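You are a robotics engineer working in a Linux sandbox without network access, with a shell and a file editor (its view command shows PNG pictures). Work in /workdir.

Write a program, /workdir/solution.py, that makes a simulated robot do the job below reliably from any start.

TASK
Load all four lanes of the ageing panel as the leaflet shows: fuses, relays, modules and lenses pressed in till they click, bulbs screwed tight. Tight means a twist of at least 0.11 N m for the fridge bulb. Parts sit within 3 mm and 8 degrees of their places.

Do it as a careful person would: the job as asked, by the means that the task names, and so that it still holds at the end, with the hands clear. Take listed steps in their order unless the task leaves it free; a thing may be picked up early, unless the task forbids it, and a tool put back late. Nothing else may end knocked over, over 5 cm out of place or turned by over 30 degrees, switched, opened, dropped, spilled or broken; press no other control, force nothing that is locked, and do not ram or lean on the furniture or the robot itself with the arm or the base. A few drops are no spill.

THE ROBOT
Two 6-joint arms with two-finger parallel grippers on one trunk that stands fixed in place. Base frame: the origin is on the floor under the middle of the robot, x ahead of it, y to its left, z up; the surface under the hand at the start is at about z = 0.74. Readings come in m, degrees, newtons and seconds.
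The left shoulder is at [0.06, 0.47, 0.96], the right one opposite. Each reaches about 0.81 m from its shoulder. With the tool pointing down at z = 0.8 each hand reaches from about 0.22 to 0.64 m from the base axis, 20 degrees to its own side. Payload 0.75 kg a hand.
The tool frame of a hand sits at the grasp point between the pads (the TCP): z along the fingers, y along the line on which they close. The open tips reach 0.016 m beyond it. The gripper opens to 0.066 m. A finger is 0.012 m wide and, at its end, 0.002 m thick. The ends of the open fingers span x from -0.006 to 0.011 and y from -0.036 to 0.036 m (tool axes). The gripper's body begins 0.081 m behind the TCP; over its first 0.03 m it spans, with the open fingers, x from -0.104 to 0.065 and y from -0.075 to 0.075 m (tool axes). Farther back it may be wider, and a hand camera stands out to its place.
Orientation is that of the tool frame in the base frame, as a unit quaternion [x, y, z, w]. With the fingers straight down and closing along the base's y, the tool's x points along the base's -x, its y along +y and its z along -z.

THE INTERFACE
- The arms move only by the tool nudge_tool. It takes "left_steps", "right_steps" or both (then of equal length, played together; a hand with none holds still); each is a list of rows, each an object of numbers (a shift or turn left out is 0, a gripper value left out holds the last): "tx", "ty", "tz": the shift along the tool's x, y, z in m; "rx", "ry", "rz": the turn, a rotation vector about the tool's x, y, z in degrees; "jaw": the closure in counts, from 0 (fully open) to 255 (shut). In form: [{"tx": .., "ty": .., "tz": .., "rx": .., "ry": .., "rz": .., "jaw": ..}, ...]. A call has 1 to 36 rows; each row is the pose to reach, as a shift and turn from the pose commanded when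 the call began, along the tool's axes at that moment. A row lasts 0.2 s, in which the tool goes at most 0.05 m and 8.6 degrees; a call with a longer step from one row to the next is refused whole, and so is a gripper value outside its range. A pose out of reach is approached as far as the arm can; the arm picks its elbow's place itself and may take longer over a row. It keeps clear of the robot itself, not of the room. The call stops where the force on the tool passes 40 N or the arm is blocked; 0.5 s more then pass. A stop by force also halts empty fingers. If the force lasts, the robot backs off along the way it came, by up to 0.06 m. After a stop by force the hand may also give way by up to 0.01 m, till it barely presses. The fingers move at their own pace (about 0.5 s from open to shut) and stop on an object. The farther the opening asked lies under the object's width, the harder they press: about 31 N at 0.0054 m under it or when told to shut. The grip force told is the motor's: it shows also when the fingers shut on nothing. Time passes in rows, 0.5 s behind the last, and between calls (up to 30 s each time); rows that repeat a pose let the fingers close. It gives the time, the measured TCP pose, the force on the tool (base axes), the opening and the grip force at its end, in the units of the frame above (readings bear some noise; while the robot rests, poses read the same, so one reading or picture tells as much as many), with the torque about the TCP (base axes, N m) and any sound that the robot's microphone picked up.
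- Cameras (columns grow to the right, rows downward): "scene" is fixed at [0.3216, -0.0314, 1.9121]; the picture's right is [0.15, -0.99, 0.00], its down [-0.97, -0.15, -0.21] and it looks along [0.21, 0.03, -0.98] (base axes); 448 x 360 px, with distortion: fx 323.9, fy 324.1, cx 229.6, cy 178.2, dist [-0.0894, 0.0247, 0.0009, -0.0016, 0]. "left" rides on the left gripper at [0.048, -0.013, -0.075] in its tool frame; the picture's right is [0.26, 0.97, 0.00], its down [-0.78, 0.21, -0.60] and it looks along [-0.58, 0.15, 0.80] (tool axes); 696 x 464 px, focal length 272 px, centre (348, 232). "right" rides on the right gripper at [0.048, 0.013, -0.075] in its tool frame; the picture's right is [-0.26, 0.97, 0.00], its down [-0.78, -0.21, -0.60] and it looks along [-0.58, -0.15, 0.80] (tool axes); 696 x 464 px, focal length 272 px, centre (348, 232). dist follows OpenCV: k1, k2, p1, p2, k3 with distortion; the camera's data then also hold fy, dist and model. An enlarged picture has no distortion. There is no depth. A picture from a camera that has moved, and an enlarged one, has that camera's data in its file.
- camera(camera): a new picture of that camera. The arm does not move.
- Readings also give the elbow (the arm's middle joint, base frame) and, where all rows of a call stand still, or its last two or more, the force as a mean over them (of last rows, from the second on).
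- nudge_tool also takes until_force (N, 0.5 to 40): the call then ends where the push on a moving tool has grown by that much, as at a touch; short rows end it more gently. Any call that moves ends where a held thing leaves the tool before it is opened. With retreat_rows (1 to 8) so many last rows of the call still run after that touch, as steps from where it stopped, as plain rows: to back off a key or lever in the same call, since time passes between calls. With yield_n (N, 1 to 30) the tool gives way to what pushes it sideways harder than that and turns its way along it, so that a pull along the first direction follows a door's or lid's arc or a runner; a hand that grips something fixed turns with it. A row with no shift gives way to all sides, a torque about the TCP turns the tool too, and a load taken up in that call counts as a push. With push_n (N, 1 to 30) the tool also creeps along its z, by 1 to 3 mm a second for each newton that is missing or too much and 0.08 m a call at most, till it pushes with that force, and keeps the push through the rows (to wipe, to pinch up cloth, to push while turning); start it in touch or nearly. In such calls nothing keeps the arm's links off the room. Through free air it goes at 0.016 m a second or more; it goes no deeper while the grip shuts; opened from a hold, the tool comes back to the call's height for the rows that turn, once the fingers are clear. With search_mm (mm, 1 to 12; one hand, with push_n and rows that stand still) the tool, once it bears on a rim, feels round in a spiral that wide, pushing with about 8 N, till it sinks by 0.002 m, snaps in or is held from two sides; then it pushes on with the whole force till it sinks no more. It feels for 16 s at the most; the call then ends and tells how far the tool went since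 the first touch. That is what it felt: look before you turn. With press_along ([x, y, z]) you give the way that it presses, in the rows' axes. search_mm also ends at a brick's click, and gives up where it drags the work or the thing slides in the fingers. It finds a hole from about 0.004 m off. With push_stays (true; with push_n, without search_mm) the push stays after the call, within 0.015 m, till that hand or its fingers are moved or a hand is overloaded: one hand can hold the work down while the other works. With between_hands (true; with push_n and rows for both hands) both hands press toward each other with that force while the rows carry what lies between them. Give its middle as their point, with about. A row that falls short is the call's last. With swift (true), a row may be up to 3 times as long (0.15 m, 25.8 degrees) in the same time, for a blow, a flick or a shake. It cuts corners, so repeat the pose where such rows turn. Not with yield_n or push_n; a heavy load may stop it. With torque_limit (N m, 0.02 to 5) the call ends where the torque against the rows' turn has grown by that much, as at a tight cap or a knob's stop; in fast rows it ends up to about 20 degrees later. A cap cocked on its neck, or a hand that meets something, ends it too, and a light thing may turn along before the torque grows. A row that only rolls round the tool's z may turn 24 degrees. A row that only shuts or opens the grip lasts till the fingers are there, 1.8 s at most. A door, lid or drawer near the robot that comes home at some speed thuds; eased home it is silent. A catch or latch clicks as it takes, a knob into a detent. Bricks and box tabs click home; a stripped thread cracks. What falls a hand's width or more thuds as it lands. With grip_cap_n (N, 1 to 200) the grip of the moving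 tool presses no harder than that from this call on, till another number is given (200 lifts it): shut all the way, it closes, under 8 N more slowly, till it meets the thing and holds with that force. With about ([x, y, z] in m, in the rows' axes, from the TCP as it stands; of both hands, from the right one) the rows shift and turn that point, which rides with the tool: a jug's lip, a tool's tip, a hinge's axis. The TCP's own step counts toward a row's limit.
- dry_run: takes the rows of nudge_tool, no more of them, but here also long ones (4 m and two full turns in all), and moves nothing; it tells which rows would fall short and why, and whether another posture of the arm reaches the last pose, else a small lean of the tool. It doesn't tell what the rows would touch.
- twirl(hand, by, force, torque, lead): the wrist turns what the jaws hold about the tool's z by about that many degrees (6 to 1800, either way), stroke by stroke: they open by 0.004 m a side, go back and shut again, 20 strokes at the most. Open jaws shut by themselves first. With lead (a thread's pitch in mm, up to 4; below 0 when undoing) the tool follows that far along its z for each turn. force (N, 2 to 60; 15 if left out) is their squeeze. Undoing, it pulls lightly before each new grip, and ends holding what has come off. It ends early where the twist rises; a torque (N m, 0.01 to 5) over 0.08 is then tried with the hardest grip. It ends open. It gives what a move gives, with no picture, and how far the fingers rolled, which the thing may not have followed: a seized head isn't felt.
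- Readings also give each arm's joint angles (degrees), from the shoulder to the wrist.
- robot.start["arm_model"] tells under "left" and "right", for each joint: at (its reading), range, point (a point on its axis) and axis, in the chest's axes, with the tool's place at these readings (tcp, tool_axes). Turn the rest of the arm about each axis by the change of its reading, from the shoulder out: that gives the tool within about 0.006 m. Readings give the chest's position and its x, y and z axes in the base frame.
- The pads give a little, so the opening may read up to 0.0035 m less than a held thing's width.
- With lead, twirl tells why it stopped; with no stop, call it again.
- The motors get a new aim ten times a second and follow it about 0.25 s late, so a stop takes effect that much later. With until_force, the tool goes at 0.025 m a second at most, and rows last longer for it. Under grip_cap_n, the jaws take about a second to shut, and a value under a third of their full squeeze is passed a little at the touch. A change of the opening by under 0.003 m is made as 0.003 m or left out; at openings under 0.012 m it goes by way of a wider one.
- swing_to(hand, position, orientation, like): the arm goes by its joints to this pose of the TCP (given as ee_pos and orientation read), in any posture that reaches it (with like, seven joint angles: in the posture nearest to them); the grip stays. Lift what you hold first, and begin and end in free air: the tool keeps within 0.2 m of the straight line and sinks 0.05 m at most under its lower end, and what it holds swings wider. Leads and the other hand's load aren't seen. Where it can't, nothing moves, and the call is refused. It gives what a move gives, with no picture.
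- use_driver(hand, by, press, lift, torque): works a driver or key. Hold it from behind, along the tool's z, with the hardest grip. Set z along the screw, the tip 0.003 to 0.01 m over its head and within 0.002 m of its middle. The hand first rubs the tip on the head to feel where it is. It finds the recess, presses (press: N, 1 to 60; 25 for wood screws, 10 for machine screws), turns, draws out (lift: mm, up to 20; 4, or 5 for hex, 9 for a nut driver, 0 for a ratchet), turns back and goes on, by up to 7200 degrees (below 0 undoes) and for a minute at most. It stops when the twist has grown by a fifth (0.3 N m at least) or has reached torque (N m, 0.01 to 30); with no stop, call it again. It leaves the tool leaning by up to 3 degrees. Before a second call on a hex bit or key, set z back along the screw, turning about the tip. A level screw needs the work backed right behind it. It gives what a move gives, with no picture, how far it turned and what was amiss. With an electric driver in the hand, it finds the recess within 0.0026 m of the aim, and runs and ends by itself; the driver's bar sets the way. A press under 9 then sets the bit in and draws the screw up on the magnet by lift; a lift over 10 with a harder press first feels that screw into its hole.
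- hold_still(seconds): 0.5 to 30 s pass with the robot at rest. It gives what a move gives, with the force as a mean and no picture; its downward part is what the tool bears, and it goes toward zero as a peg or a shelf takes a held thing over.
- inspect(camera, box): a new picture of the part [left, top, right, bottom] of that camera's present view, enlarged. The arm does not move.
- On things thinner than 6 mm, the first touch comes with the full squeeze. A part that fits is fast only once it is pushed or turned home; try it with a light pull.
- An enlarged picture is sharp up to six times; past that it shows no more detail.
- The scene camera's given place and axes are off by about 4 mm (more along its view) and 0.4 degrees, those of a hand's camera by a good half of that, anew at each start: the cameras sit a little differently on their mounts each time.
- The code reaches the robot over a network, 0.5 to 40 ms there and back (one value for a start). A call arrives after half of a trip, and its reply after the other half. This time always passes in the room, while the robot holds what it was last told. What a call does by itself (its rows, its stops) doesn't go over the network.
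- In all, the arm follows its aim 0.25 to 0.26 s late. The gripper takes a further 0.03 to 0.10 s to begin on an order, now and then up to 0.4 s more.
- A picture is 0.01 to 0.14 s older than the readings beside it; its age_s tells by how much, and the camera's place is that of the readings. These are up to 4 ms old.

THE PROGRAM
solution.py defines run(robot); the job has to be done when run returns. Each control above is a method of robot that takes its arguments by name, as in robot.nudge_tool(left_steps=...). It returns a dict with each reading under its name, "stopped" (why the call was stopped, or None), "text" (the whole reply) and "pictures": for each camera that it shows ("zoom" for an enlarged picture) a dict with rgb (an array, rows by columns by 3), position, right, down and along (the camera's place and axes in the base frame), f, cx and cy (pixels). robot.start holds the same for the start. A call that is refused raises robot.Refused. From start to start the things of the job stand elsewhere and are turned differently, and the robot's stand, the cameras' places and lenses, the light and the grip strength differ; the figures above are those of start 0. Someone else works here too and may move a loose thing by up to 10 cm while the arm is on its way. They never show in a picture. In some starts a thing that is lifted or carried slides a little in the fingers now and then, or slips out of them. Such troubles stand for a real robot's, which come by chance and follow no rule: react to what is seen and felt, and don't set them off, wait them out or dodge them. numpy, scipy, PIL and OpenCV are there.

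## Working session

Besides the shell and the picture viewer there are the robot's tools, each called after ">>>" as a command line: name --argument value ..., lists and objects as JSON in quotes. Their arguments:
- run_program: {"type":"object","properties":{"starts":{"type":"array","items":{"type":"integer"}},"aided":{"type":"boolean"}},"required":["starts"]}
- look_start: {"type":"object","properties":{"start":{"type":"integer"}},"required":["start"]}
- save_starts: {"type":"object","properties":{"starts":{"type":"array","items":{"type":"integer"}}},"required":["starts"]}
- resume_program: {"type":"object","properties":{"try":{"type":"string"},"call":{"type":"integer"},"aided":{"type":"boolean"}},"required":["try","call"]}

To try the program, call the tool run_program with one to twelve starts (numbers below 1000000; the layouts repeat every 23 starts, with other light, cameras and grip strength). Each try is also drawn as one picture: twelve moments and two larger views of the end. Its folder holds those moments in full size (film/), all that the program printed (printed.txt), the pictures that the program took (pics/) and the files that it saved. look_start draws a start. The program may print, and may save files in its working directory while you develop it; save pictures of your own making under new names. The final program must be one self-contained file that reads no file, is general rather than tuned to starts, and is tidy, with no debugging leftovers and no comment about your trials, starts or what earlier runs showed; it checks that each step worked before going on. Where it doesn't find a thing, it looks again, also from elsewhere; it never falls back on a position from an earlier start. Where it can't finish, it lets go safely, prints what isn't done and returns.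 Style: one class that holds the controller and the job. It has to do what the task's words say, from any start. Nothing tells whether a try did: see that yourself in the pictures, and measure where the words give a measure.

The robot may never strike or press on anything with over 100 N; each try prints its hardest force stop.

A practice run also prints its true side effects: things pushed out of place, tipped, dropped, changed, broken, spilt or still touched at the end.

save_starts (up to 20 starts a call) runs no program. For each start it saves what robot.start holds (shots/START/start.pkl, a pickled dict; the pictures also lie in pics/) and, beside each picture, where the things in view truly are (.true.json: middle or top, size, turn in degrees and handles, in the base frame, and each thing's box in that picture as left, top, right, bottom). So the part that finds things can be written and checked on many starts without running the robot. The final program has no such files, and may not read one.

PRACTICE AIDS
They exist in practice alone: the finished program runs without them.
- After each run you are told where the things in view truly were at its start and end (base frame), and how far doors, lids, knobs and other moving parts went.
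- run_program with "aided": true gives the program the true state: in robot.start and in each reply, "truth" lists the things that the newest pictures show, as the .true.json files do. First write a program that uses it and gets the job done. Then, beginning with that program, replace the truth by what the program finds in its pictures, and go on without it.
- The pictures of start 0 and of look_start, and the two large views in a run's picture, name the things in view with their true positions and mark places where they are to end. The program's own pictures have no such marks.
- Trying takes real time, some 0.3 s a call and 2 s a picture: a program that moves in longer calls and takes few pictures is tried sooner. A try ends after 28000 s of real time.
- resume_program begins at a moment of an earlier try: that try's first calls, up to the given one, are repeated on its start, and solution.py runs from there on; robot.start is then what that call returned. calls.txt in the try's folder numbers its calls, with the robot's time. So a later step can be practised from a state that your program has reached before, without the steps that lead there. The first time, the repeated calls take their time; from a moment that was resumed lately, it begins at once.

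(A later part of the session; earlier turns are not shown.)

```bash
cd /workdir; cat src/a_geo.py src/b_vis.py
```

```text
"""Loads the four lanes of the ageing panel: fuses, relays, modules, lenses and bulbs."""
from types import SimpleNamespace as Record

import cv2
import numpy as np
from scipy.spatial import ConvexHull
from scipy.spatial.transform import Rotation

MM = 1e-3
DEG = np.pi / 180
UP = np.array([0.0, 0.0, 1.0])
TABLE_Z = 0.74


# ---------------------------------------------------------------- poses

def rx(a):
    c, s = np.cos(a), np.sin(a)
    return np.array([[1, 0, 0], [0, c, -s], [0, s, c]])


def ry(a):
    c, s = np.cos(a), np.sin(a)
    return np.array([[c, 0, s], [0, 1, 0], [-s, 0, c]])


def rz(a):
    c, s = np.cos(a), np.sin(a)
    return np.array([[c, -s, 0], [s, c, 0], [0, 0, 1]])


def rotm(v):
    return Rotation.from_rotvec(v).as_matrix()


def rotvec(R):
    return Rotation.from_matrix(R).as_rotvec()


def pose(R=np.eye(3), p=(0, 0, 0)):
    T = np.eye(4)
    T[:3, :3], T[:3, 3] = R, p
    return T


def inv(T):
    return pose(T[:3, :3].T, -T[:3, :3].T @ T[:3, 3])


def apply(T, points):
    return np.asarray(points) @ T[:3, :3].T + T[:3, 3]


def shifted(T, shift):
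    return pose(T[:3, :3], T[:3, 3] + shift)


def exp6(d):
    return pose(rotm(d[3:]), d[:3])


def log6(T):
    return np.r_[T[:3, 3], rotvec(T[:3, :3])]


def adjoint(T):
    R = T[:3, :3]
    return np.block([[R, np.cross(T[:3, 3], R.T).T], [np.zeros((3, 3)), R]])


def between(A, B, step, turn):
    """Poses from A (left out) to B, at most so far and so much turned from one to the next."""
    shift, spin = B[:3, 3] - A[:3, 3], rotvec(B[:3, :3] @ A[:3, :3].T)
    n = int(max(np.linalg.norm(shift) / step, np.linalg.norm(spin) / turn)) + 1
    return [pose(rotm(spin * t) @ A[:3, :3], A[:3, 3] + shift * t) for t in np.arange(1, n + 1) / n]


def mm_deg(shift, turn):
    return np.r_[np.broadcast_to(shift, 3) * MM, np.broadcast_to(turn, 3) * DEG]


def tool(p, yaw=0.0, lean=0.0):
    """A hand's pose: fingers down, leaning ahead by so many degrees, then turned about the vertical."""
    return pose(rz(yaw * DEG) @ ry(-lean * DEG) @ np.diag([-1.0, 1, -1]), p)


# ---------------------------------------------------------------- arms

SIDE = {"left": -1.0, "right": 1.0}
SHOULDER = {hand: np.array([0.06, -0.47 * side, 0.96]) for hand, side in SIDE.items()}
UPPER_ARM, CRANK, FOREARM, HAND = np.hypot(0.3, 0.05955), np.arctan2(0.05955, 0.3), 0.3, 0.1997
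JOINT_LOW = np.array([-175, -104, 2, -175, -105, -175]) * DEG
JOINT_HIGH = np.array([175, 70, 178, 175, 126, 175]) * DEG
FRICTION = np.array([0.12, 0.85, 0.42, 0.22, 0.22, 0.2]) * DEG
STIFFNESS = np.array([70.0, 265, 270, 25, 100, 10])
MOUNT = {"left": exp6([0.048, -0.013, -0.0753, -0.544, -0.417, 1.264]),
         "right": exp6([0.048, 0.013, -0.0753, -0.449, -0.5815, 1.7595])}
JAW_SPAN = 0.0661


def chain(hand, q):
    """The tool's pose at these joint angles, with each joint's axis and a point on it."""
    side, shoulder = SIDE[hand], SHOULDER[hand]
    waist = rz(side * q[0])
    elbow = shoulder + UPPER_ARM * (waist @ ry(q[1] + CRANK))[:, 2]
    forearm = waist @ ry(q[1] + q[2]) @ rz(side * q[3])
    wrist = elbow + FOREARM * forearm[:, 2]
    R = forearm @ ry(q[4]) @ rz(side * q[5])
    axes = [side * UP, waist[:, 1], waist[:, 1], side * forearm[:, 2], forearm[:, 1], side * R[:, 2]]
    return pose(R, wrist + HAND * R[:, 2]), np.array(axes), np.array([shoulder, shoulder, elbow, wrist, wrist, wrist])


def fk(hand, q):
    return chain(hand, q)[0]


def jacobian(hand, q, point):
    """How a point that rides with the tool shifts, and how the tool turns, with each joint."""
    _, axes, origins = chain(hand, q)
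    return np.vstack([np.cross(axes, point - origins).T, axes.T])


def ik(hand, T):
    """Joint angles for a pose of the tool, elbow up; None beyond the arm's length."""
    side = SIDE[hand]
    d = T[:3, 3] - HAND * T[:3, 2] - SHOULDER[hand]
    cos = (d @ d - UPPER_ARM ** 2 - FOREARM ** 2) / (2 * UPPER_ARM * FOREARM)
    if abs(cos) > 1:
        return None
    bend, bearing = np.arccos(cos), np.arctan2(d[1], d[0])
    lift = np.arctan2(np.hypot(d[0], d[1]), d[2]) - np.arctan2(FOREARM * np.sin(bend), UPPER_ARM + FOREARM * cos)
    M = (rz(bearing) @ ry(lift + bend)).T @ T[:3, :3]
    return np.array([side * bearing, lift - CRANK, bend + CRANK, side * np.arctan2(M[1, 2], M[0, 2]),
                     np.arccos(np.clip(M[2, 2], -1, 1)), side * np.arctan2(M[2, 1], -M[2, 0])])


def sag(hand, q):
    """How far the joints hang below their aims under the arm's weight."""
    T = fk(hand, q)
    reach = np.linalg.norm((T[:3, 3] - HAND / 2 * T[:3, 2] - SHOULDER[hand])[:2])
    return np.array([0, 1.1 + 3.1 * (reach - 0.5), 0.5, 0, 0, 0]) * DEG


# ---------------------------------------------------------------- shapes, in mm

def solid(corners, top, side=None):
    """A convex body from its corners, with the colours that it shows facing up and facing sideways."""
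    V = np.array(corners, float) * MM
    hull = ConvexHull(V)
    planes, face = np.unique(hull.equations.round(6) + 0.0, axis=0, return_inverse=True)
    edges = [(*np.delete(triangle, k), face[i], face[j]) for i, triangle in enumerate(hull.simplices)
             for k, j in enumerate(hull.neighbors[i]) if i < j and face[i] != face[j]]
    middle = (V.min(0) + V.max(0)) / 2
    return Record(V=V, planes=planes, edges=np.array(edges), middle=middle,
                  radius=np.linalg.norm(V - middle, axis=1).max(), top=np.array(top, float),
                  side=0.68 * np.array(top) if side is None else np.array(side, float))


def model(solids):
    """Solids gathered into one thing, with the ends of all edges and the planes that meet there."""
    ends = [np.vstack([s.V[s.edges[:, k]] for s in solids]) for k in (0, 1)]
    faces = [np.vstack([s.planes[s.edges[:, k]] for s in solids]) for k in (2, 3)]
    return Record(solids=solids, ends=ends, faces=faces, sharp=(faces[0][:, :3] * faces[1][:, :3]).sum(1) < 0.8,
                  middle=np.array([s.middle for s in solids]), radius=np.array([s.radius for s in solids]))


def box(x, y, z):
    """The corners of a box; a single number for x or y is a half width."""
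    x, y = (np.array([-v, v]) if np.isscalar(v) else v for v in (x, y))
    return np.array([(a, b, c) for a in x for b in y for c in np.atleast_1d(z)], float)


def lathe(rings, sides=24):
    a = np.arange(sides) * 2 * np.pi / sides
    return np.vstack([np.c_[r * np.cos(a), r * np.sin(a), np.full(sides, z)] for r, z in rings])


def wall(outer, thick, height, crown, chamfer, run):
    """A wall across x with a chamfer on its inner side."""
    profile = [(outer, 0), (outer, height), (outer - crown, height), (outer - thick, height - chamfer),
               (outer - thick, 0)]
    return np.array([(x, y, z) for x, z in profile for y in run])


def frame(half_x, half_y, thick, *profile):
    """The four walls of a socket."""
    across = wall(half_x, thick, *profile, (-half_y, half_y))
    along = wall(half_y, thick, *profile, (thick - half_x, half_x - thick))[:, [1, 0, 2]]
    return [across, across * [-1, 1, 1], along, along * [1, -1, 1]]


LANES = (105, 35, -35, -105)
LAMP_X, RELAY_X, FUSE_X, MODULE_X = 77.04, 28.82, -13.12, -65.09


def panel_model():
    """The bare panel, about the middle of the board's top."""
    solids = [solid(box(103.14, 149.85, (-2.64, 0)), (160, 72, 62)),
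              solid(np.vstack([box(106.9, 154.75, (-26, -6.4)), box(103.15, 151, -2.64)]),
                    (200, 200, 205), (125, 130, 135))]
    for y in LANES:
        lamp, relay, fuse, module = (np.array([x, y, 0]) for x in (LAMP_X, RELAY_X, FUSE_X, MODULE_X))
        solids += [solid(box(13.86, 21.97, (0, 1.98)) + lamp, (240, 236, 226)),
                   solid(lathe([(13.54, 1), (13.54, 21.08)]) + lamp, (252, 250, 246), (178, 170, 162)),
                   solid(lathe([(7.12, 20), (7.12, 21.1)]) + lamp, (85, 62, 22), (85, 62, 22)),
                   solid(box((-68.96, 80.75), (y - 31.08, y - 27.92), (-1, 0.05)), (200, 115, 60), (200, 115, 60))]
        solids += [solid(w + relay, (185, 190, 200)) for w in frame(14.54, 17.56, 3.1, 8.9, 1.8, 2.43)]
        solids += [solid(w + module, (250, 245, 228), (195, 180, 155))
                   for w in frame(24.71, 15.72, 2.29, 5.2, 1.63, 1.63)]
        jaw = wall(10.39, 2.92, 13.76, 1.63, 2.8, (14.46, 23.55))
        for end in (1, -1):
            solids += [solid(w * [1, end, 1] + fuse, (205, 160, 60), (125, 55, 18))
                       for w in (jaw, jaw * [-1, 1, 1], box(7.47, (14.46, 23.55), (0, 3.78)))]
            solids.append(solid(box(5.73, (26.42, 29.11), (0, 8.46)) * [1, end, 1] + fuse, (68, 68, 72), (35, 30, 30)))
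    return model(solids)


FINGER = [np.array(corners) for corners in (
    [(-0.7, -0.1, 15.2), (-0.7, 0.8, 15.2), (9, 0.4, 16.3), (9, 1.3, 16.3), (-20.8, 5.5, -40.2), (-20.8, 22.5, -40.2),
     (20.4, 8.2, -40.2), (20.4, 25.3, -40.2), (-26.5, 7.1, -55.7), (-26.5, 24.1, -55.7), (23.6, 10.4, -55.7),
     (23.6, 27.4, -55.7)],
    [(-14, 7.9, -55.7), (-14, 24.9, -55.7), (-14, 9.8, -71.1), (-14, 26.9, -71.1), (20.2, 8.1, -39.1),
     (20.2, 25.1, -39.1), (29.6, 10, -49.3), (29.6, 27, -49.3), (29.6, 11.4, -60.8), (29.6, 28.4, -60.8),
     (14.2, 11.7, -71.1), (14.2, 28.7, -71.1)])]
TIP = np.array([4.2, 0, 15.7]) * MM


def finger_model(opening):
    """Both fingers in the tool's frame."""
    return model([solid((corners + [0, opening / 2 / MM, 0]) * [1, side, 1], (38, 40, 40), (38, 40, 40))
                  for side in (1, -1) for corners in FINGER])


# ---------------------------------------------------------------- laying shapes on pictures

TABLE_COLOUR = np.array([135.0, 180, 150])
TONE_AXES = np.array([[0.2, 0.2, 0.2], [0.7, -0.7, 0], [0.4, 0.4, -0.8]])


def tone(rgb):
    """Lightness and two hues on a log scale, so that light and colour cast only shift them."""
    return (np.log(rgb + 12.0) @ TONE_AXES.T).astype(np.float32)


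def project(view, points):
    return points[..., :2] / np.maximum(points[..., 2:], 1e-3) * view.f + view.centre


def rays_of(view, uv):
    return np.c_[(uv - view.centre) / view.f, np.ones(len(uv))]


def lookup(image, uv):
    flat = uv.reshape(-1, uv.shape[-2], 2).astype(np.float32)
    found = cv2.remap(image, flat, None, cv2.INTER_LINEAR, borderMode=cv2.BORDER_REPLICATE)
    return found.reshape(*uv.shape[:-1], -1)


def cast(view, uv, things):
    """Depth and colour at these pixels of things given as (model, pose in the camera's frame)."""
    rays = rays_of(view, uv)
    unit = rays / np.linalg.norm(rays, axis=1)[:, None]
    depth, colour = np.full(len(rays), np.inf), np.tile(TABLE_COLOUR, (len(rays), 1))
    for shape, T in things:
        R, eye, middles = T[:3, :3], inv(T)[:3, 3], apply(T, shape.middle)
        outside = (middles ** 2).sum(1) - shape.radius ** 2
        near = middles @ unit.T > np.where(outside > 0, np.sqrt(np.abs(outside)), -np.inf)[:, None]
        for i in np.flatnonzero(near.any(1)):
            body, k = shape.solids[i], np.flatnonzero(near[i])
            normals = body.planes[:, :3] @ R.T
            slope = rays[k] @ normals.T
            slope[np.abs(slope) < 1e-12] = 1e-12
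            t = -(body.planes[:, :3] @ eye + body.planes[:, 3]) / slope
            entries = np.where(slope < 0, t, -np.inf)
            face, entry = entries.argmax(1), entries.max(1)
            hit = (entry < np.where(slope > 0, t, np.inf).min(1)) & (entry > 0) & (entry < depth[k])
            depth[k[hit]] = entry[hit]
            upward = np.clip(normals[face[hit]] @ view.T[2, :3], 0, 1)
            colour[k[hit]] = body.side + upward[:, None] * (body.top - body.side)
    return depth, colour


def outline(view, shape, T, others, spacing=3.0, gap=1.3, most=900):
    """Points on a model's visible edges, with the step of tone to be expected across each."""
    eye = np.r_[inv(T)[:3, 3], 1]
    front = [planes @ eye > 0 for planes in shape.faces]
    shown = (front[0] != front[1]) | (front[0] & shape.sharp)
    A, B = (apply(T, end[shown]) for end in shape.ends)
    rough = np.linalg.norm(A - B, axis=1) / np.maximum((A[:, 2] + B[:, 2]) / 2, 0.05) * view.f
    exact = np.linalg.norm(project(view, A) - project(view, B), axis=1)
    length = np.minimum(np.where(np.minimum(A[:, 2], B[:, 2]) > 0.02, exact, rough), 3000)
    stops = np.cumsum(length)
    at = np.arange(spacing / 2, stops[-1], spacing)
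    k = np.searchsorted(stops, at)
    P = B[k] + ((stops[k] - at) / length[k])[:, None] * (A - B)[k]
    uv = project(view, P)
    keep = np.flatnonzero((P[:, 2] > 0.02) & ((uv > 3) & (uv < view.size - 4)).all(1))
    keep = keep[::1 + len(keep) // (4 * most)]
    k, P, uv = k[keep], P[keep], uv[keep]
    normal = (project(view, P + 1e-3 * (B - A)[k]) - uv)[:, ::-1] * [1, -1]
    normal /= np.linalg.norm(normal, axis=1)[:, None] + 1e-12
    depth, colour = cast(view, np.vstack([uv, uv + gap * normal, uv - gap * normal]), [(shape, T), *others])
    _, plus, minus = tone(colour).reshape(3, -1, 3)
    size = np.linalg.norm(plus - minus, axis=1)
    keep = np.flatnonzero((depth[:len(P)] > P[:, 2] - 0.15 * MM) & (size > 0.13))
    if len(keep) > most:
        keep = keep[np.linspace(0, len(keep) - 1, most).astype(int)]
    return Record(P=P[keep], uv=uv[keep], normal=normal[keep], size=size[keep],
                  step=(plus - minus)[keep] / size[keep, None])


def agreement(seen, edge):
    """How well steps of tone in the picture agree with the expected ones, from 0 to 1."""
    along = np.maximum((seen * edge.step).sum(-1), 0)
    cos = along / (np.linalg.norm(seen, axis=-1) + 1e-6)
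    return cos * cos * along / (along + 0.05 + 0.15 * edge.size)


def edge_marks(view, edge, reach):
    """For each point of an outline the likeliest offsets of its edge in the picture, and their weights."""
    offsets = np.arange(-reach - 2, reach + 3.0)
    line, tangent = edge.uv + offsets[:, None, None] * edge.normal, edge.normal[:, ::-1] * [1, -1]
    rgb = sum(lookup(view.rgb, line + k * tangent) for k in (-1.2, 0, 1.2)) / 3
    tones, slope = tone(rgb), np.linalg.norm(rgb[2:] - rgb[:-2], axis=-1)
    before, here, after = slope[:-2], slope[1:-1], slope[2:]
    weight = agreement(tones[4:] - tones[:-4], edge) * ((here > before) & (here >= after))
    weight *= np.clip(here / (0.03 * rgb[2:-2].mean(-1) + 2) - 1, 0, 1)
    at = offsets[2:-2, None] + 0.5 * (before - after) / np.minimum(before - 2 * here + after, -1e-6)
    best = np.argsort(-weight, axis=0)[:4]
    return np.take_along_axis(at, best, 0).T, np.take_along_axis(weight, best, 0).T


def edge_jacobian(view, edge):
    """How far each point of an outline moves across its edge as the thing shifts and turns."""
    across = np.c_[edge.normal, -(edge.normal * edge.P[:, :2]).sum(1) / edge.P[:, 2]] * view.f / edge.P[:, 2:]
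    return np.c_[across, np.cross(edge.P, across)]


def spread_at(T, shift, turn):
    """Ways in which a pose may be off, by so many mm and degrees along and about the axes of frame T."""
    size = mm_deg(shift, turn)
    return (adjoint(T) * size)[:, size > 0]


def search(view, shape, guess, spread, others, blurs=(5, 3, 1.8)):
    """The mix of the spread's columns under which the outline agrees best with the blurred picture."""
    rng, n = np.random.default_rng(0), spread.shape[1]
    best, mixes = np.zeros(n), rng.normal(size=(1500, n)) * 1.2
    mixes[0] = 0
    for blur in blurs:
        shift = exp6(spread @ best)
        edge = outline(view, shape, shift @ guess, others, spacing=4, gap=max(1.3, blur / 2), most=260)
        if len(edge.P) < 10:
            break
        image = tone(cv2.GaussianBlur(view.rgb, (0, 0), blur))
        points = apply(inv(shift), edge.P).astype(np.float32)
        J = edge_jacobian(view, edge) @ spread
        scatter = np.linalg.cholesky(np.linalg.inv(J.T @ J / len(J) / (0.5 * blur) ** 2 + 6 * np.eye(n)))
        for _ in range(3):
            moves = (mixes @ spread.T).astype(np.float32)
            uv = project(view, points @ rotm(-moves[:, 3:]).astype(np.float32) + moves[:, None, :3])
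            seen = lookup(image, uv + blur * edge.normal) - lookup(image, uv - blur * edge.normal)
            elite = mixes[np.argsort(0.002 * (mixes ** 2).sum(1) - agreement(seen, edge).mean(1))[:24]]
            best = elite[0]
            one, other = elite[rng.integers(24, size=(2, 400))]
            mixes = np.vstack([elite, elite[(24 * rng.random(400) ** 2).astype(int)]
                               + 0.4 * (one - other) * rng.random((400, 1))
                               + rng.normal(size=(400, n)) @ scatter.T / np.sqrt(n / 2)])
    return best


def fit(view, shape, guess, spread, others=(), wide=True):
    """Lays a model on a picture: its pose in the camera's frame and the share of its edges that were found."""
    n = spread.shape[1]
    mix = search(view, shape, guess, spread, others) if wide else np.zeros(n)
    for reach in (8, 4, 3):
        edge = outline(view, shape, exp6(spread @ mix) @ guess, others)
        if len(edge.P) < 12:
            return Record(T=guess, share=0.0, count=0, info=np.zeros((6, 6)), edge=edge)
        at, weight = edge_marks(view, edge, reach)
        J6 = edge_jacobian(view, edge)
        J, change = J6 @ spread, np.zeros(n)
        for width in np.geomspace(reach / 2, max(0.6, reach / 6), 8):
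            w = weight * np.exp(-0.5 * ((at - (J @ change)[:, None]) / width) ** 2)
            w *= min(1.0, 60 / len(J)) / (0.6 * width) ** 2 / (w.sum(1, keepdims=True) + 0.15)
            change = np.linalg.solve(J.T @ (J * w.sum(1)[:, None]) + np.eye(n), J.T @ (w * at).sum(1) - mix)
        mix = mix + change
    edge.hit = (weight * (np.abs(at - (J @ change)[:, None]) < 1.2)).max(1) > 0.25
    return Record(T=exp6(spread @ mix) @ guess, share=edge.hit.mean(), count=int(edge.hit.sum()),
                  info=J6.T @ (J6 * w.sum(1)[:, None]), edge=edge)
```

```bash
cd /workdir; cat src/c_parts.py src/d_core.py
```

```text
# ---------------------------------------------------------------- the parts, about their middles and turned as when seated

def bevelled(x, y, low, high, bevel):
    inner = (low + bevel, high - bevel)
    return np.vstack([box(x, y - bevel, inner), box(x - bevel, y, inner), box(x - bevel, y - bevel, (low, high))])


def fuse_model():
    def barrel(rings):
        return lathe(rings)[:, [0, 2, 1]]
    cap = barrel([(6.9, 15.18), (6.9, 24.5), (5.9, 25.5)])
    return model([solid(barrel([(6.79, -15.18), (6.79, 15.18)]), (248, 244, 232), (205, 198, 180)),
                  solid(barrel([(6.85, -3.14), (6.85, 3.14)]), (215, 50, 50), (175, 35, 30)),
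                  *(solid(cap * [1, end, 1], (165, 165, 168), (120, 125, 120)) for end in (1, -1))])


def relay_model(top, side):
    return model([solid(box(10.8, 13.8, (-18, -12.5)), (215, 205, 185), (175, 165, 145)),
                  solid(box(10.7, 13.7, (-12.5, 17.6)), top, side)])


def module_model():
    return model([solid(bevelled(22, 13.03, -6.5, 6.5, 1), (248, 248, 246), (195, 200, 192)),
                  solid(box(18.9, 10, (5.5, 6.65)), (30, 115, 60), (30, 115, 60)),
                  *(solid(box(3.3, 3.3, (6.5, 8.3)) + [x, 0, 0], (250, 220, 65), (230, 200, 55))
                    for x in (-11.9, 0, 11.9))])


def lens_model(top, side):
    return model([solid(box(26.6, 17.85, (-11.3, 11.3)), top, side)])


def bulb_model():
    dome = [(12.7 * np.cos(a), 18.5 + 12.9 * np.sin(a)) for a in np.array([0, 20, 40, 60, 78]) * DEG]
    return model([solid(lathe([(12.7, 3.6), *dome]), (242, 236, 208), (205, 197, 155)),
                  solid(lathe([(6.5, -13.3), (12.7, -6.6), (12.7, 3.6)]), (225, 225, 218), (200, 200, 188)),
                  solid(lathe([(4, -31), (6.8, -27), (6.8, -13.3)]), (140, 140, 140), (120, 120, 122))])


FUSE_RACK = model([solid(box(30, 19, (-13.3, -7)), (250, 212, 50), (200, 165, 30))])
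BULB_RACK = model([solid(box(19, 32, (-36, -31)), (165, 165, 175), (120, 124, 128)),
                   solid(lathe([(12.1, -31), (12.1, -17.3)]), (160, 160, 168), (118, 124, 126)),
                   solid(lathe([(8, -18), (8, -17.25)]), (60, 60, 60), (60, 60, 60))])


def rest(R, height, rack=None):
    """A way in which a part may lie, with the height of its middle over the table."""
    return Record(R=R, height=height * MM, rack=rack)


def box_rests(x, y, z):
    return [rest(np.eye(3), z), rest(ry(np.pi / 2), x), rest(rx(np.pi / 2), y), rest(rx(np.pi), z)]


def part_kind(name, shape, half, rests, marks, grip, pinch, seat, rim, axis=None):
    """half: half its size. marks: colours that give it away, and the width of that patch. grip: the fingertips'
    height over its middle. pinch: the axes along which the fingers may close. seat: x and z of its middle on the
    panel. rim: how far over that seat it lies when it misses. axis: about which it is round."""
    return Record(name=name, shape=shape, half=np.array(half) * MM, rests=rests, marks=tone(np.array(marks[:-1], float)),
                  patch=marks[-1] * MM, grip=grip * MM, pinch=pinch, seat=np.array([seat[0], 0, seat[1]]) * MM,
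                  rim=rim * MM, axis=axis)


def relay_kind(name, top, side):
    return part_kind(name, relay_model(top, side), (11, 14, 18), box_rests(11, 14, 18), (top, side, 18),
                     3, (0, 1), (RELAY_X, 18), 8.9)


def lens_kind(name, top, side):
    return part_kind(name, lens_model(top, side), (26.7, 18, 11.4), box_rests(26.7, 18, 11.4), (top, side, 32),
                     3, (1,), (MODULE_X, 11.4), 5.2)


FUSE = part_kind("fuse", fuse_model(), (6.9, 25.5, 6.9), [rest(np.eye(3), 13.3, FUSE_RACK), rest(np.eye(3), 6.9)],
                 ((215, 50, 50), (175, 35, 30), 6), -1, (0,), (FUSE_X, 10.8), 7.5, axis=1)
BLUE_RELAY = relay_kind("blue relay", (45, 85, 205), (28, 58, 150))
BLACK_RELAY = relay_kind("black relay", (58, 55, 60), (25, 28, 26))
MODULE = part_kind("module", module_model(), (22, 13, 6.5), box_rests(22, 13, 6.5),
                   ((30, 115, 60), (248, 248, 246), (250, 220, 65), 24), 3.5, (1,), (MODULE_X, 6.5), 5.2)
CLEAR_LENS = lens_kind("clear lens", (205, 218, 218), (165, 185, 178))
ORANGE_LENS = lens_kind("orange lens", (245, 150, 40), (185, 105, 20))
BULB = part_kind("bulb", bulb_model(), (12.7, 12.7, 31), [rest(np.eye(3), 36, BULB_RACK), rest(ry(np.pi / 2), 12.7)],
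                 ((242, 236, 208), (205, 197, 155), 20), 11, (1,), (LAMP_X, 35), 17, axis=2)
KINDS = (FUSE, BLUE_RELAY, BLACK_RELAY, MODULE, CLEAR_LENS, ORANGE_LENS, BULB)
LEAFLET = ([FUSE] * 4, [BLUE_RELAY, BLACK_RELAY, BLACK_RELAY, BLUE_RELAY], [MODULE] * 4,
           [CLEAR_LENS, ORANGE_LENS] * 2, [BULB] * 4)


# ---------------------------------------------------------------- finding parts

TABLE_LOW, TABLE_HIGH = np.array([0.22, -0.72]), np.array([0.82, 0.5])


def on_level(view, uv, z):
    """Where the rays of these pixels meet a level plane."""
    rays = rays_of(view, uv) @ view.T[:3, :3].T
    return view.T[:3, 3] + rays * (z - view.T[2, 3]) / np.minimum(rays[:, 2:], -1e-3)


def over_table(points):
    return ((points[..., :2] > TABLE_LOW) & (points[..., :2] < TABLE_HIGH)).all(-1)


def grid(xs, ys):
    return np.stack(np.meshgrid(xs, ys), -1).reshape(-1, 2)


def balance(view):
    """The picture's tones, shifted so that the table has its usual colour."""
    tones = tone(cv2.GaussianBlur(view.rgb, (0, 0), 0.8))
    uv = grid(*(np.arange(0, n, 6) for n in view.size))
    seen = tones[uv[:, 1], uv[:, 0]][over_table(on_level(view, uv, TABLE_Z))] - tone(TABLE_COLOUR)
    shift = np.zeros(3, np.float32)
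    for width in (0.22, 0.12, 0.06):
        near = seen[np.linalg.norm((seen - shift) * [0.35, 1, 1], axis=1) < width]
        if len(near) > 50:
            shift = np.median(near, axis=0)
    return tones - shift


def unlike(a, b):
    """How unlike two tones are, from 0 to 1; shade counts for little."""
    d = ((a - b) * [0.55, 1, 1]) ** 2
    allowed = 0.09 + 0.22 * np.linalg.norm((b - tone(np.full(3, 170.0))) * [0.55, 1, 1], axis=-1)
    return d.sum(-1) / (d.sum(-1) + allowed ** 2)


def patches(view, kind):
    """Pixels in the middle of patches that have a kind's colours, the best first."""
    like = 1 - np.min([unlike(view.tones, mark) for mark in kind.marks], axis=0)
    width = kind.patch * view.f / (view.T[2, 3] - TABLE_Z) * abs(view.T[2, 2]) ** 0.5
    like = cv2.GaussianBlur(like.astype(np.float32), (0, 0), width / 3)
    side = 2 * int(width) + 1
    v, u = np.nonzero((like == cv2.dilate(like, np.ones((side, side)))) & (like > 0.38))
    return np.c_[u, v][np.argsort(-like[v, u])].astype(float)


def likeness(view, shape, T, others):
    """How much better the picture is explained with a thing at this pose than without it, up to 1."""
    uv = project(view, apply(T, np.vstack(shape.ends)))
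    low, high = np.maximum(uv.min(0), 0), np.minimum(uv.max(0), view.size - 1)
    if (high - low < 4).any():
        return -1.0
    uv = grid(*np.linspace(low, high, 22).T)
    depth, colour = cast(view, uv, [(shape, T)])
    behind, ground = cast(view, uv, others)
    shown = depth < behind
    if shown.sum() < 0.4 * np.isfinite(depth).sum() + 10:
        return -1.0
    seen = lookup(view.tones, uv[shown])
    return float(np.mean(np.minimum(unlike(seen, tone(ground[shown])), 0.8) - unlike(seen, tone(colour[shown]))) / 0.8)


def lay_part(view, kind, T, rack, scene, shift, turn):
    """Fits a part near a pose, off by so many mm and degrees along and about the base's axes."""
    into_camera = inv(view.T)
    others = [(shape, into_camera @ at) for shape, at in scene] + view.fingers
    under = [] if rack is None else [(rack, into_camera @ T)]
    found = fit(view, kind.shape, into_camera @ T, spread_at(into_camera @ pose(p=T[:3, 3]), shift, turn), others + under)
    found.like = likeness(view, kind.shape, found.T, others)
    found.T, found.rack, found.kind = view.T @ found.T, rack, kind
    found.score = found.share + found.like
    return found


def examine(view, kind, uv, rests, scene):
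    """The best fit of a part of this kind to a patch of the picture."""
    into_camera, guesses = inv(view.T), []
    for way in rests:
        p = on_level(view, uv[None], TABLE_Z + way.height + 0.4 * kind.half.min())[0]
        p[2] = TABLE_Z + way.height
        upright = kind.axis is not None and abs(way.R[2, kind.axis]) > 0.9
        for yaw in [0] if upright else np.arange(0, 180 if way.R[2, 2] ** 2 > 0.5 else 360, 22.5):
            T = pose(rz(yaw * DEG) @ way.R, p)
            guesses.append((likeness(view, kind.shape, into_camera @ T, view.fingers), T, way, upright))
    guesses.sort(key=lambda guess: -guess[0])
    fits = [lay_part(view, kind, T, way.rack, scene, (4, 4, 0), (0, 0, 0 if upright else 12))
            for like, T, way, upright in guesses[:2] if like > 0.05]
    return max(fits, key=lambda found: found.score, default=None)

# The unknowns of the calibration: the panel's pose, the scene camera's error and each arm's errors.
PANEL, SCENE = slice(0, 6), slice(6, 12)
ARM = {hand: Record(joints=slice(k, k + 6), shift=slice(k + 6, k + 9), mount=slice(k + 9, k + 15))
       for hand, k in (("left", 12), ("right", 27))}
ARM_SPREAD = np.r_[np.array([1.2, 0.6, 0.6, 3, 1.2, 3]) * DEG, [MM] * 3, mm_deg(2, 0.2)]
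SPREAD = np.r_[mm_deg((15, 15, 0.3), (0.02, 0.02, 1.0)), mm_deg((4, 4, 8), 0.4), ARM_SPREAD, ARM_SPREAD]
PANEL_GUESS = pose(p=(0.535, -0.1, TABLE_Z + 0.0245))
PARK = {hand: tool((0.27, -0.5 * side, 1.0)) for hand, side in SIDE.items()}


class PanelLoader:
    """Drives both arms and does the job."""

    def __init__(self, robot):
        self.robot = robot
        self.reading = robot.start
        self.aim = {hand: self.read_pose(hand) for hand in SIDE}
        self.errors = np.zeros(len(SPREAD))
        self.covariance = np.diag(SPREAD ** 2)
        self.sightings = []
        self.panel_shape = panel_model()

    # ------------------------------------------------------------ where things truly are

    def read_pose(self, hand):
        return pose(Rotation.from_quat(self.reading[hand + "_orientation"]).as_matrix(), self.reading[hand + "_ee_pos"])

    def read_joints(self, hand):
        q = ik(hand, self.read_pose(hand))
        return np.delete(self.reading[hand + "_joint angles"], 2) * DEG if q is None else q

    def opening(self, hand):
        return self.reading[hand + "_grip_width"]

    def hand_pose(self, hand, q=None):
        """The tool's true pose at these joint readings, or at the present ones."""
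        q = self.read_joints(hand) if q is None else q
        return shifted(fk(hand, q + self.errors[ARM[hand].joints]), self.errors[ARM[hand].shift])

    def joints_for(self, hand, T):
        """The joint readings at which the tool truly has this pose."""
        q = ik(hand, shifted(T, -self.errors[ARM[hand].shift]))
        return None if q is None else q - self.errors[ARM[hand].joints]

    def mount(self, hand):
        return MOUNT[hand] @ exp6(self.errors[ARM[hand].mount])

    def panel_pose(self):
        return PANEL_GUESS @ exp6(self.errors[PANEL])

    def camera_pose(self, view):
        """The true pose of a view's camera, and how it depends on the calibration."""
        J = np.zeros((6, len(SPREAD)))
        if view.camera == "scene":
            J[:, SCENE] = np.eye(6)
            return view.given @ exp6(self.errors[SCENE]), J
        arm = ARM[view.camera]
        T = self.hand_pose(view.camera, view.q) @ self.mount(view.camera)
        into_camera = np.kron(np.eye(2), T[:3, :3].T)
        J[:, arm.joints] = into_camera @ jacobian(view.camera, view.q + self.errors[arm.joints], T[:3, 3])
        J[:, arm.shift] = into_camera[:, :3]
        J[:, arm.mount] = np.eye(6)
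        return T, J

    def expected(self, view, thing):
        """Where the panel or the fingers should lie in a view's frame, and how that depends on the calibration."""
        if thing == "fingers":
            J = np.zeros((6, len(SPREAD)))
            J[:, ARM[view.camera].mount] = -np.eye(6)
            return inv(self.mount(view.camera)), J
        camera, J = self.camera_pose(view)
        T, J = inv(camera) @ self.panel_pose(), -J
        J[:, PANEL] = adjoint(T)
        return T, J

    def doubt(self, J):
        """The spread of a pose in a camera's frame that depends on the calibration in this way."""
        return np.linalg.cholesky(J @ self.covariance @ J.T + np.diag(mm_deg(0.3, 0.12) ** 2))

    def recalibrate(self):
        """Refits the calibration to all sightings of the panel and the fingers."""
        for _ in range(2):
            H, g = np.diag(SPREAD ** -2.0), -self.errors / SPREAD ** 2
            for s in self.sightings:
                T, J = self.expected(s.view, s.thing)
                miss = log6(s.T @ inv(T))
                weight = s.info / (1 + miss @ s.info @ miss / 25)
                H += J.T @ weight @ J
                g += J.T @ weight @ miss
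            self.covariance = np.linalg.inv(H)
            self.errors = self.errors + self.covariance @ g

    def sight(self, view, thing, others=()):
        """Finds the panel or the fingers in a view and lets that improve the calibration."""
        guess, J = self.expected(view, thing)
        shape = view.fingers[0][0] if thing == "fingers" else self.panel_shape
        found = fit(view, shape, guess, self.doubt(J), others)
        if found.share < 0.4 or found.count < 60:
            return None
        info = np.linalg.solve(np.eye(6) + found.info * mm_deg(0.15, 0.06) ** 2, found.info)
        place = Record(camera=view.camera, given=view.given, q=view.q)
        self.sightings.append(Record(view=place, thing=thing, T=found.T, info=info))
        self.recalibrate()
        view.T = self.camera_pose(view)[0]
        return found

    def look(self, camera, window=None):
        """A new picture, or an enlarged part of one, with the camera's true pose."""
        if window is None:
            picture = self.robot.camera(camera=camera)["pictures"][camera]
        else:
            picture = self.robot.inspect(camera=camera, box=window)["pictures"]["zoom"]
        rgb = np.asarray(picture["rgb"], np.float32)
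        axes = Rotation.from_matrix(np.transpose([picture[k] for k in ("right", "down", "along")])).as_matrix()
        view = Record(camera=camera, rgb=rgb, size=np.array(rgb.shape[1::-1]), f=picture["f"],
                      centre=np.array([picture["cx"], picture["cy"]]) - 0.5, given=pose(axes, picture["position"]),
                      q=None, fingers=[])
        if camera in SIDE:
            view.q = self.read_joints(camera)
            view.fingers = [(finger_model(self.opening(camera)), inv(self.mount(camera)))]
        view.T = self.camera_pose(view)[0]
        return view

    def look_down_at(self, point, half):
        """An enlarged picture from the scene camera that shows so much to each side of a point."""
        picture = self.robot.start["pictures"]["scene"]
        p = np.array([picture[k] for k in ("right", "down", "along")]) @ (np.asarray(point) - picture["position"])
        size = np.array(picture["rgb"].shape[1::-1])
        reach = np.minimum(half / p[2] * picture["f"] * size / size.min(), size / 2)
        middle = np.clip(p[:2] / p[2] * picture["f"] + [picture["cx"], picture["cy"]], reach, size - reach)
        return self.look("scene", [int(v) for v in np.r_[middle - reach, middle + reach]])

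    # ------------------------------------------------------------ moving

    def swing(self, hand, T):
        """Goes by the joints to a pose in free air; this also makes the commanded pose known."""
        q = self.joints_for(hand, T)
        q = q - sag(hand, q)
        aim = fk(hand, q)
        self.reading = self.robot.swing_to(hand=hand, position=aim[:3, 3].tolist(),
                                           orientation=Rotation.from_matrix(aim[:3, :3]).as_quat().tolist(),
                                           like=(np.insert(q, 2, 0) / DEG).tolist())
        self.aim[hand] = aim

    def send(self, hand, aims, opening=None, **options):
        """Plays commanded poses in one call."""
        rows = []
        for aim in aims:
            step = log6(inv(self.aim[hand]) @ aim) / [1, 1, 1, DEG, DEG, DEG]
            rows.append(dict(zip(("tx", "ty", "tz", "rx", "ry", "rz"), step.tolist())))
            if opening is not None:
                rows[-1]["jaw"] = float(np.clip(255 * (1 - opening / JAW_SPAN), 0, 255))
        self.reading = self.robot.nudge_tool(**{hand + "_steps": rows}, **options)
        self.aim[hand] = self.read_pose(hand) if self.reading["stopped"] else aims[-1]
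        return self.reading

    def follow(self, hand, path, opening=None, **options):
        """Runs through joint readings, each aim led ahead by the joints' sag and friction."""
        last, heading, aims = self.read_joints(hand), np.zeros(6), [self.aim[hand]]
        for q in path:
            heading = np.clip(heading + (q - last) / (0.15 * DEG), -1, 1)
            aims += between(aims[-1], fk(hand, q - sag(hand, q) + FRICTION * heading), 0.048, 8.4 * DEG)
            last = q
        for k in range(1, len(aims), 36):
            if self.send(hand, aims[k:k + 36], opening, **options)["stopped"]:
                break
        return self.reading

    def move(self, hand, *stops, step=0.02, opening=None, **options):
        """Takes the tool in straight lines through true poses."""
        poses = [self.hand_pose(hand)]
        for stop in stops:
            poses += between(poses[-1], stop, step, 6 * DEG)
        return self.follow(hand, [self.joints_for(hand, T) for T in poses[1:] + poses[-1:]], opening, **options)

    def align(self, hand, T, point, within=0.4 * MM, tries=6):
        """Brings a point that rides with the tool over its place, mostly by the waist and the wrist."""
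        for attempt in range(tries + 1):
            q, now = self.read_joints(hand), self.hand_pose(hand)
            miss = np.r_[apply(T, point) - apply(now, point), rotvec(T[:3, :3] @ now[:3, :3].T)]
            rough = abs(miss[2]) > 2 * MM or np.hypot(*miss[3:5]) > 1.3 * DEG
            if attempt == tries or not rough and np.hypot(*miss[:2]) < within and abs(miss[5]) < within / 0.04:
                return miss
            weight = 1 / mm_deg((0.2, 0.2, 0.5 if rough else 5), (0.5, 0.5, 0.3))
            stiff = 1 / (DEG * np.array([3, 3, 3, 3, 3, 3] if rough else [1, 0.01, 0.01, 1, 1, 1]))
            J = jacobian(hand, q, apply(fk(hand, q), point)) * weight[:, None]
            self.follow(hand, [q + np.linalg.solve(J.T @ J + np.diag(stiff ** 2), J.T @ (weight * miss))] * 2)

    def set_jaws(self, hand, opening, **options):
        return self.send(hand, [self.aim[hand]], opening, **options)

    def calibrate(self, hand):
        """Looks at the panel from several sides."""
        side = SIDE[hand]
        stands = {"right": [(-110, -90, 150, 0, 15), (-60, -150, 110, 70, 25), (-30, 20, 90, 10, 45),
                            (-110, 70, 75, 0, 25), (-20, 0, 80, 90, 35), (-60, -130, 80, -25, 20)],
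                  "left": [(-100, 150, 150, -20, 25), (-20, 180, 110, -90, 30), (-30, 130, 100, -10, 48),
                           (20, 150, 90, -50, 45)]}[hand]
        for x, y, z, yaw, lean in stands:
            self.swing(hand, self.panel_pose() @ tool(np.array([x, y, z]) * MM, yaw, lean))
            view = self.look(hand)
            panel = self.sight(view, "panel", view.fingers)
            self.sight(view, "fingers", [(self.panel_shape, inv(view.T) @ self.panel_pose())])
```

```bash
cd /workdir; cat src/x_dev.py; echo ------; cat dev/rv.py; echo ------; cat dev/det1.py; echo -----; cat dev/e9.py; echo ----; cat dev/e11.py; echo ---; cat dev/embed.py
```

```text
# ================= development only
import pickle, time, os
np.set_printoptions(precision=3, suppress=True, linewidth=220)
LOGF = None
VIEWS = []
def log(*a):
    global LOGF
    if LOGF is None: LOGF = open('dev.txt', 'w')
    print(*a, file=LOGF, flush=True)
def md(v): return (np.asarray(v) / mm_deg(1, 1)).round(2)
def extra(r):
    skip = ('left', 'right', 'chest', 'time')
    return ' / '.join(l for l in r['text'].split('\n') if not l.startswith(skip) or 'joints allow' not in l and ':' not in l[:24])
class Spy:
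    def __init__(s, robot): s.r = robot; s.start = robot.start; s.Refused = robot.Refused; s.n = 0
    def __getattr__(s, name):
        def f(**k):
            r = getattr(s.r, name)(**k); s.n += 1
            if name not in ('camera', 'inspect'):
                h = k.get('hand') or ('left' if 'left_steps' in k else 'right')
                o = {a: (np.round(b, 3).tolist() if isinstance(b, list) else b) for a, b in k.items() if 'steps' not in a and a not in ('hand', 'position', 'orientation', 'like')}
                log('   #%d' % s.n, name[:5], h[0], len(k.get(h + '_steps', [])), o or '', 't', r['time'], 'p', np.array(r[h + '_ee_pos']) * 1e3, 'F', r[h + '_force'], r[h + '_moment'], 'w', r[h + '_grip_width'], r[h + '_grip_force'], extra(r))
            return r
        return f
class Dev(PanelLoader):
    def __init__(s, robot): super().__init__(Spy(robot))
    def look(s, camera, window=None):
        v = super().look(camera, window); v.n = s.robot.n
        VIEWS.append({k: a for k, a in vars(v).items() if k not in ('rgb', 'fingers')} | {'opening': s.opening(camera) if camera in SIDE else 0, 'tag': getattr(s, 'tag', '')})
        return v
    def sight(s, view, thing, others=()):
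        g = s.expected(view, thing)[0]; f = super().sight(view, thing, others)
        log('   sight', view.n, thing, None if f is None else ('%.2f %d' % (f.share, f.count), md(log6(f.T @ inv(g)))))
        return f
    def save(s):
        pickle.dump(dict(views=VIEWS, errors=s.errors, cov=s.covariance, sightings=s.sightings), open('state.pkl', 'wb'))
    def begin(s, hands=SIDE):
        for h in SIDE: s.swing(h, PARK[h])
        s.sight(s.look_down_at(PANEL_GUESS[:3, 3], 0.19), 'panel')
        for h in hands:
            s.calibrate(h); s.swing(h, PARK[h])
        log('errors', s.errors / SPREAD, 'sd', np.sqrt(np.diag(s.covariance)) / SPREAD); log('panel', log6(s.panel_pose()) * 1e3)
    def lag(s, h):
        q = s.read_joints(h); return ((q - ik(h, s.aim[h]) - sag(h, q)) / DEG).round(2)
    def truth(s, name):
        return [t for t in s.robot.start['truth'] if t['name'] == name]

def grasp(c,yaw,lean):
    T=tool((0,0,0),yaw,lean); return shifted(T,np.array(c)-T[:3,:3]@TIP)
def run(robot):
    d=Dev(robot)
    try: go(d)
    finally: d.save()
------
import sys,glob,os; sys.path.insert(0,os.path.dirname(__file__))
from lib import *
from mont import mont
def find(run):
    if os.path.isdir(str(run)): return run
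    if run in('last',None): return sorted(glob.glob('/workdir/runs/*'))[-1]
    a=str(run).split(':'); return sorted(glob.glob('/workdir/runs/%03d_*%s'%(int(a[0]),'start'+a[1] if len(a)>1 else '')))[-1]
class Fake:
    def __init__(s): s.start=pickle.load(open('/workdir/shots/0/start.pkl','rb'))
def load(run):
    R=find(run); S=pickle.load(open(R+'/state.pkl','rb')); fs=sorted(glob.glob(R+'/pics/*.png'),key=lambda f:int(os.path.basename(f).split('_')[0])); fs=fs[len(fs)-len(S["views"]):]
    d=PanelLoader(Fake()); d.errors=S['errors']; d.covariance=S['cov']; d.sightings=S['sightings']; d.V={}; d.S=S
    for v,f in zip(S['views'],fs): v=Record(**v); v.file=f; d.V[v.n]=v
    return d
def get(d,n,final=True):
    v=Record(**vars(d.V[n])); v.rgb=cv2.imread(v.file)[...,::-1].astype(np.float32)
    v.fingers=[(finger_model(v.opening),inv(d.mount(v.camera)))] if v.camera in SIDE else []
    if final: v.T=d.camera_pose(v)[0]
    return v
def draw(view,res,scale=1):
    im=np.clip(view.rgb[...,::-1],0,255).astype(np.uint8).copy()
    if scale!=1: im=cv2.resize(im,None,fx=scale,fy=scale,interpolation=cv2.INTER_CUBIC)
    for r in res:
        uv=(r.edge.uv+0.5)*scale-0.5
        for p,h in zip(uv,getattr(r.edge,'hit',np.zeros(len(uv)))):
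            cv2.circle(im,(int(p[0]*16),int(p[1]*16)),14,(255,255,0) if h else (255,0,255),-1,cv2.LINE_AA,4)
    return im
if __name__=='__main__':
    # rv.py run cols scale [crop] n n n
    d=load(sys.argv[1]); a=sys.argv[4:]; crop=a and a[0]=='c'; a=a[1:] if crop else a; ims=[]; ns=[]
    for n in map(int,a):
        n=min(d.V,key=lambda k:abs(k-n-0.1)); im=cv2.imread(d.V[n].file); ns.append(n)
        if crop and d.V[n].camera in SIDE: im=im[40:340,148:548]
        ims.append(im)
    mont(ims,int(sys.argv[2]),'/workdir/v/a.png',float(sys.argv[3]),ns)
------
from rv import *
import json,time
def rawview(f):
    j=json.load(open(f[:-4]+'.json')); rgb=cv2.imread(f)[...,::-1].astype(np.float32)
    T=pose(Rotation.from_matrix(np.transpose([j[k] for k in('right','down','along')])).as_matrix(),j['position'])
    return Record(camera='scene',rgb=rgb,size=np.array(rgb.shape[1::-1]),f=j['f'],centre=np.array([j['cx'],j['cy']])-0.5,T=T,fingers=[])
def detect(v,panel,verbose=True):
    v.tones=balance(v); res=[]
    for kind in KINDS:
        for uv in patches(v,kind)[:8]:
            p=on_level(v,uv[None],0.76)[0]
            if not over_table(p) or (abs(p[0]-panel[0,3])<0.115 and abs(p[1]-panel[1,3])<0.16): continue
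            f=examine(v,kind,uv,kind.rests[:1],[])
            if f is not None and f.score>0.6: res.append(f)
    return res
def show(v,res):
    im=draw(v,res,1.5)
    for f in res:
        c=project(v,apply(inv(v.T),f.T[:3,3]))*1.5; k=KINDS.index(f.kind)
        cv2.putText(im,'%s %d %d'%(f.kind.name[:3],100*f.share,100*f.like),(int(c[0])-30,int(c[1])-30+10*k),cv2.FONT_HERSHEY_SIMPLEX,0.45,(0,0,255) if f.score<1.1 else (0,0,0),1,cv2.LINE_AA)
    return im
if __name__=='__main__':
    d=load(20); ims=[]
    for n in (26,27,28,29):
        v=get(d,n); t=time.time(); ims.append(show(v,detect(v,d.panel_pose()))); print(time.time()-t)
    for s in (10,6):
        v=rawview(f'/workdir/runs/005_start{s}/pics/005_zoom.png'); ims.append(show(v,detect(v,PANEL_GUESS)))
    mont(ims,3,'/workdir/v/a.png')
-----
def bear(d,h,T,point,f0,f1,n=4):
    q=d.joints_for(h,T); J=jacobian(h,q,apply(fk(h,q),point))
    down=np.linalg.solve(J,[0,0,-1,0,0,0]); head=np.clip(down/1.0,-1,1)
    aims=[d.aim[h]]
    for f in np.linspace(f0,f1,n+1)[1:].tolist()+[f1]:
        aims+=between(aims[-1],fk(h,q-sag(h,q)+FRICTION*head*0.7-J[2]*f/STIFFNESS),0.048,8*DEG)
    return d.send(h,aims[1:])
def go(d):
    d.begin(['left']); h='left'
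    fuse=d.truth('banded fuse')[-1]; relay=d.truth('blue relay')[-1]
    for k,(t,P,zg,w,lean,X,zs,rim,yaw) in enumerate([(fuse,pose(rz(fuse['yaw']*DEG),np.array(fuse['centre'])-[0,0,0.007]),6,14,28,FUSE_X,3.78,10,-90),
                                           (relay,pose(rz((relay['yaw']+90)*DEG),[*relay['centre'][:2],TABLE_Z]),26,28,45,RELAY_X,0,9,0)]):
        d.tag=t['name']; log('=====',t['name']); G=grasp([0,0,zg*MM],0,lean)
        d.swing(h,shifted(P@G,[-0.02,0,0.09]))
        d.move(h,shifted(P@G,[0,0,0.025]),opening=(w+14)*MM)
        d.move(h,P@G,step=0.008); log('miss',md(d.align(h,P@G,TIP,within=0.7*MM)))
        d.set_jaws(h,0); G1=inv(P)@d.hand_pose(h)
        d.move(h,shifted(P@G,[0,0,0.08])); d.look(h)
        seat=lambda: d.panel_pose()@pose(rz(yaw*DEG),np.array([X,LANES[0],zs])*MM)
        G1[1,3]=0; G1[:3,:3]=G[:3,:3]
        d.move(h,shifted(seat()@G1,[0,0,0.05])); v=d.look(h); d.sight(v,'panel',v.fingers); S=seat()
        A=shifted(S@G1,[0,0,(rim+3)*MM]); d.move(h,A,step=0.008); log('miss',md(d.align(h,A,inv(G1)[:3,3]))); d.look(h)
        rel=lambda: log('rel',md(log6(inv(S)@d.hand_pose(h)@inv(G1))),'lag',d.lag(h),'q',(d.read_joints(h)/DEG).round())
        rel()
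        d.move(h,S@G1,step=0.004); rel(); f0=0
        for f in (4,8,12,16,20,24,28):
            r=bear(d,h,S@G1,TIP,f0,f,2); f0=f; rel()
            if 'heard' in r['text']: log(list(r)); break
        d.look(h); bear(d,h,S@G1,TIP,f0,-3); rel()
        d.set_jaws(h,(w+10)*MM); rel(); d.look(h)
        d.move(h,shifted(S@G1,[0,0,0.06])); rel(); d.look(h)
    d.tag='bulb'
    d.swing(h,tool([0.45,0.24,0.92],0,40)); d.set_jaws(h,JAW_SPAN); d.look_down_at([0.66,0.22,0.78],0.06); r=d.robot.hold_still(seconds=0.5)
    bulbs=[t for t in r['truth'] if 'bulb' in t['name']]; log(bulbs)
    t=min(bulbs,key=lambda t:t['centre'][1]); P=pose(p=[*t['centre'][:2],t['foot_top_z'][0]]); G=grasp([0,0,0.045],0,50)
    d.move(h,shifted(P@G,[-0.04,0,0.04]),opening=0.045); d.look(h)
    d.move(h,P@G,step=0.008); log('miss',md(d.align(h,P@G,TIP,within=0.7*MM))); d.look(h)
    d.set_jaws(h,0,grip_cap_n=15); G1=inv(P)@d.hand_pose(h); d.look(h); G1[1,3]=0; G1[:3,:3]=G[:3,:3]
    d.move(h,shifted(P@G,[0,0,0.03]),step=0.008); d.look(h); d.move(h,shifted(P@G,[-0.03,0,0.08])); d.look(h)
    seat=lambda: d.panel_pose()@pose(rz(-20*DEG),np.array([LAMP_X,LANES[0],21])*MM)
    d.move(h,shifted(seat()@G1,[0,0,0.03])); v=d.look(h); d.sight(v,'panel',v.fingers); S=seat()
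    A=shifted(S@G1,[0,0,5*MM]); d.move(h,A,step=0.008); log('miss',md(d.align(h,A,inv(G1)[:3,3],tries=2))); d.look(h)
    rel=lambda: log('rel',md(log6(inv(S)@d.hand_pose(h)@inv(G1))),'lag',d.lag(h),'q',(d.read_joints(h)/DEG).round())
    for z in (0,-3,-6,-9,-12,-15,-18,-21):
        r=d.follow(h,[d.joints_for(h,shifted(S@G1,[0,0,z*MM]))]*2); rel()
        if r['left_force'][2]>8: break
    d.look(h); d.look_down_at(S[:3,3],0.08)
    pickle.dump((S,G1,d.aim,d.errors),open('b.pkl','wb'))
----
def go(d):
    restore(d); h='left'
    S=d.panel_pose()@pose(rz(-90*DEG),np.array([FUSE_X,LANES[0],3.78])*MM); G1=grasp([0,0,5*MM],0,28)
    rel=lambda: log('rel',md(log6(inv(S)@d.hand_pose(h)@inv(G1))),'lag',d.lag(h),'q',(d.read_joints(h)/DEG).round())
    d.send(h,[shifted(d.aim[h],[0,0,0.03])]); d.swing(h,shifted(S@G1,[0,0,0.03])); d.look(h)
    d.move(h,shifted(S@G1,[0,0,0.001]),step=0.008); d.align(h,shifted(S@G1,[0,0,0.001]),TIP,tries=3); rel(); d.look(h)
    d.set_jaws(h,0); rel(); T=d.hand_pose(h); f0=0
    for f in (-3,-6,-9,-12,-15,-18,-21,-24):
        r=bear(d,h,T,TIP,f0,f,2); f0=f; rel()
        if d.hand_pose(h)[2,3]>T[2,3]+0.006: break
    d.look(h)
    A=shifted(T,[0,0,0.012]); d.move(h,A); d.align(h,A,TIP); d.move(h,T,step=0.004); rel(); d.look(h)
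    q=d.read_joints(h); J=jacobian(h,q,apply(fk(h,q),TIP))[:3]; way=J@(-J[2]/STIFFNESS); way/=np.linalg.norm(way); log('way',way)
    r=d.send(h,[d.aim[h]]*3,push_n=27,search_mm=2,press_along=(d.aim[h][:3,:3].T@way).tolist()); rel(); log(r['text'][-400:]); d.look(h)
    d.set_jaws(h,0.024); rel(); d.look(h); d.move(h,shifted(S@G1,[0,0,0.03])); d.look(h)
---
import sys,base64,zlib; sys.path.insert(0,'/workdir/dev')
from rv import *
S=pickle.load(open(find(sys.argv[1])+'/state.pkl','rb')); S['views']=[]
print('import base64,zlib\nOLD=pickle.loads(zlib.decompress(base64.b64decode(%r)))'%base64.b64encode(zlib.compress(pickle.dumps(S))))
print("def restore(d): d.errors=OLD['errors']; d.covariance=OLD['cov']; d.sightings=OLD['sightings']")
```

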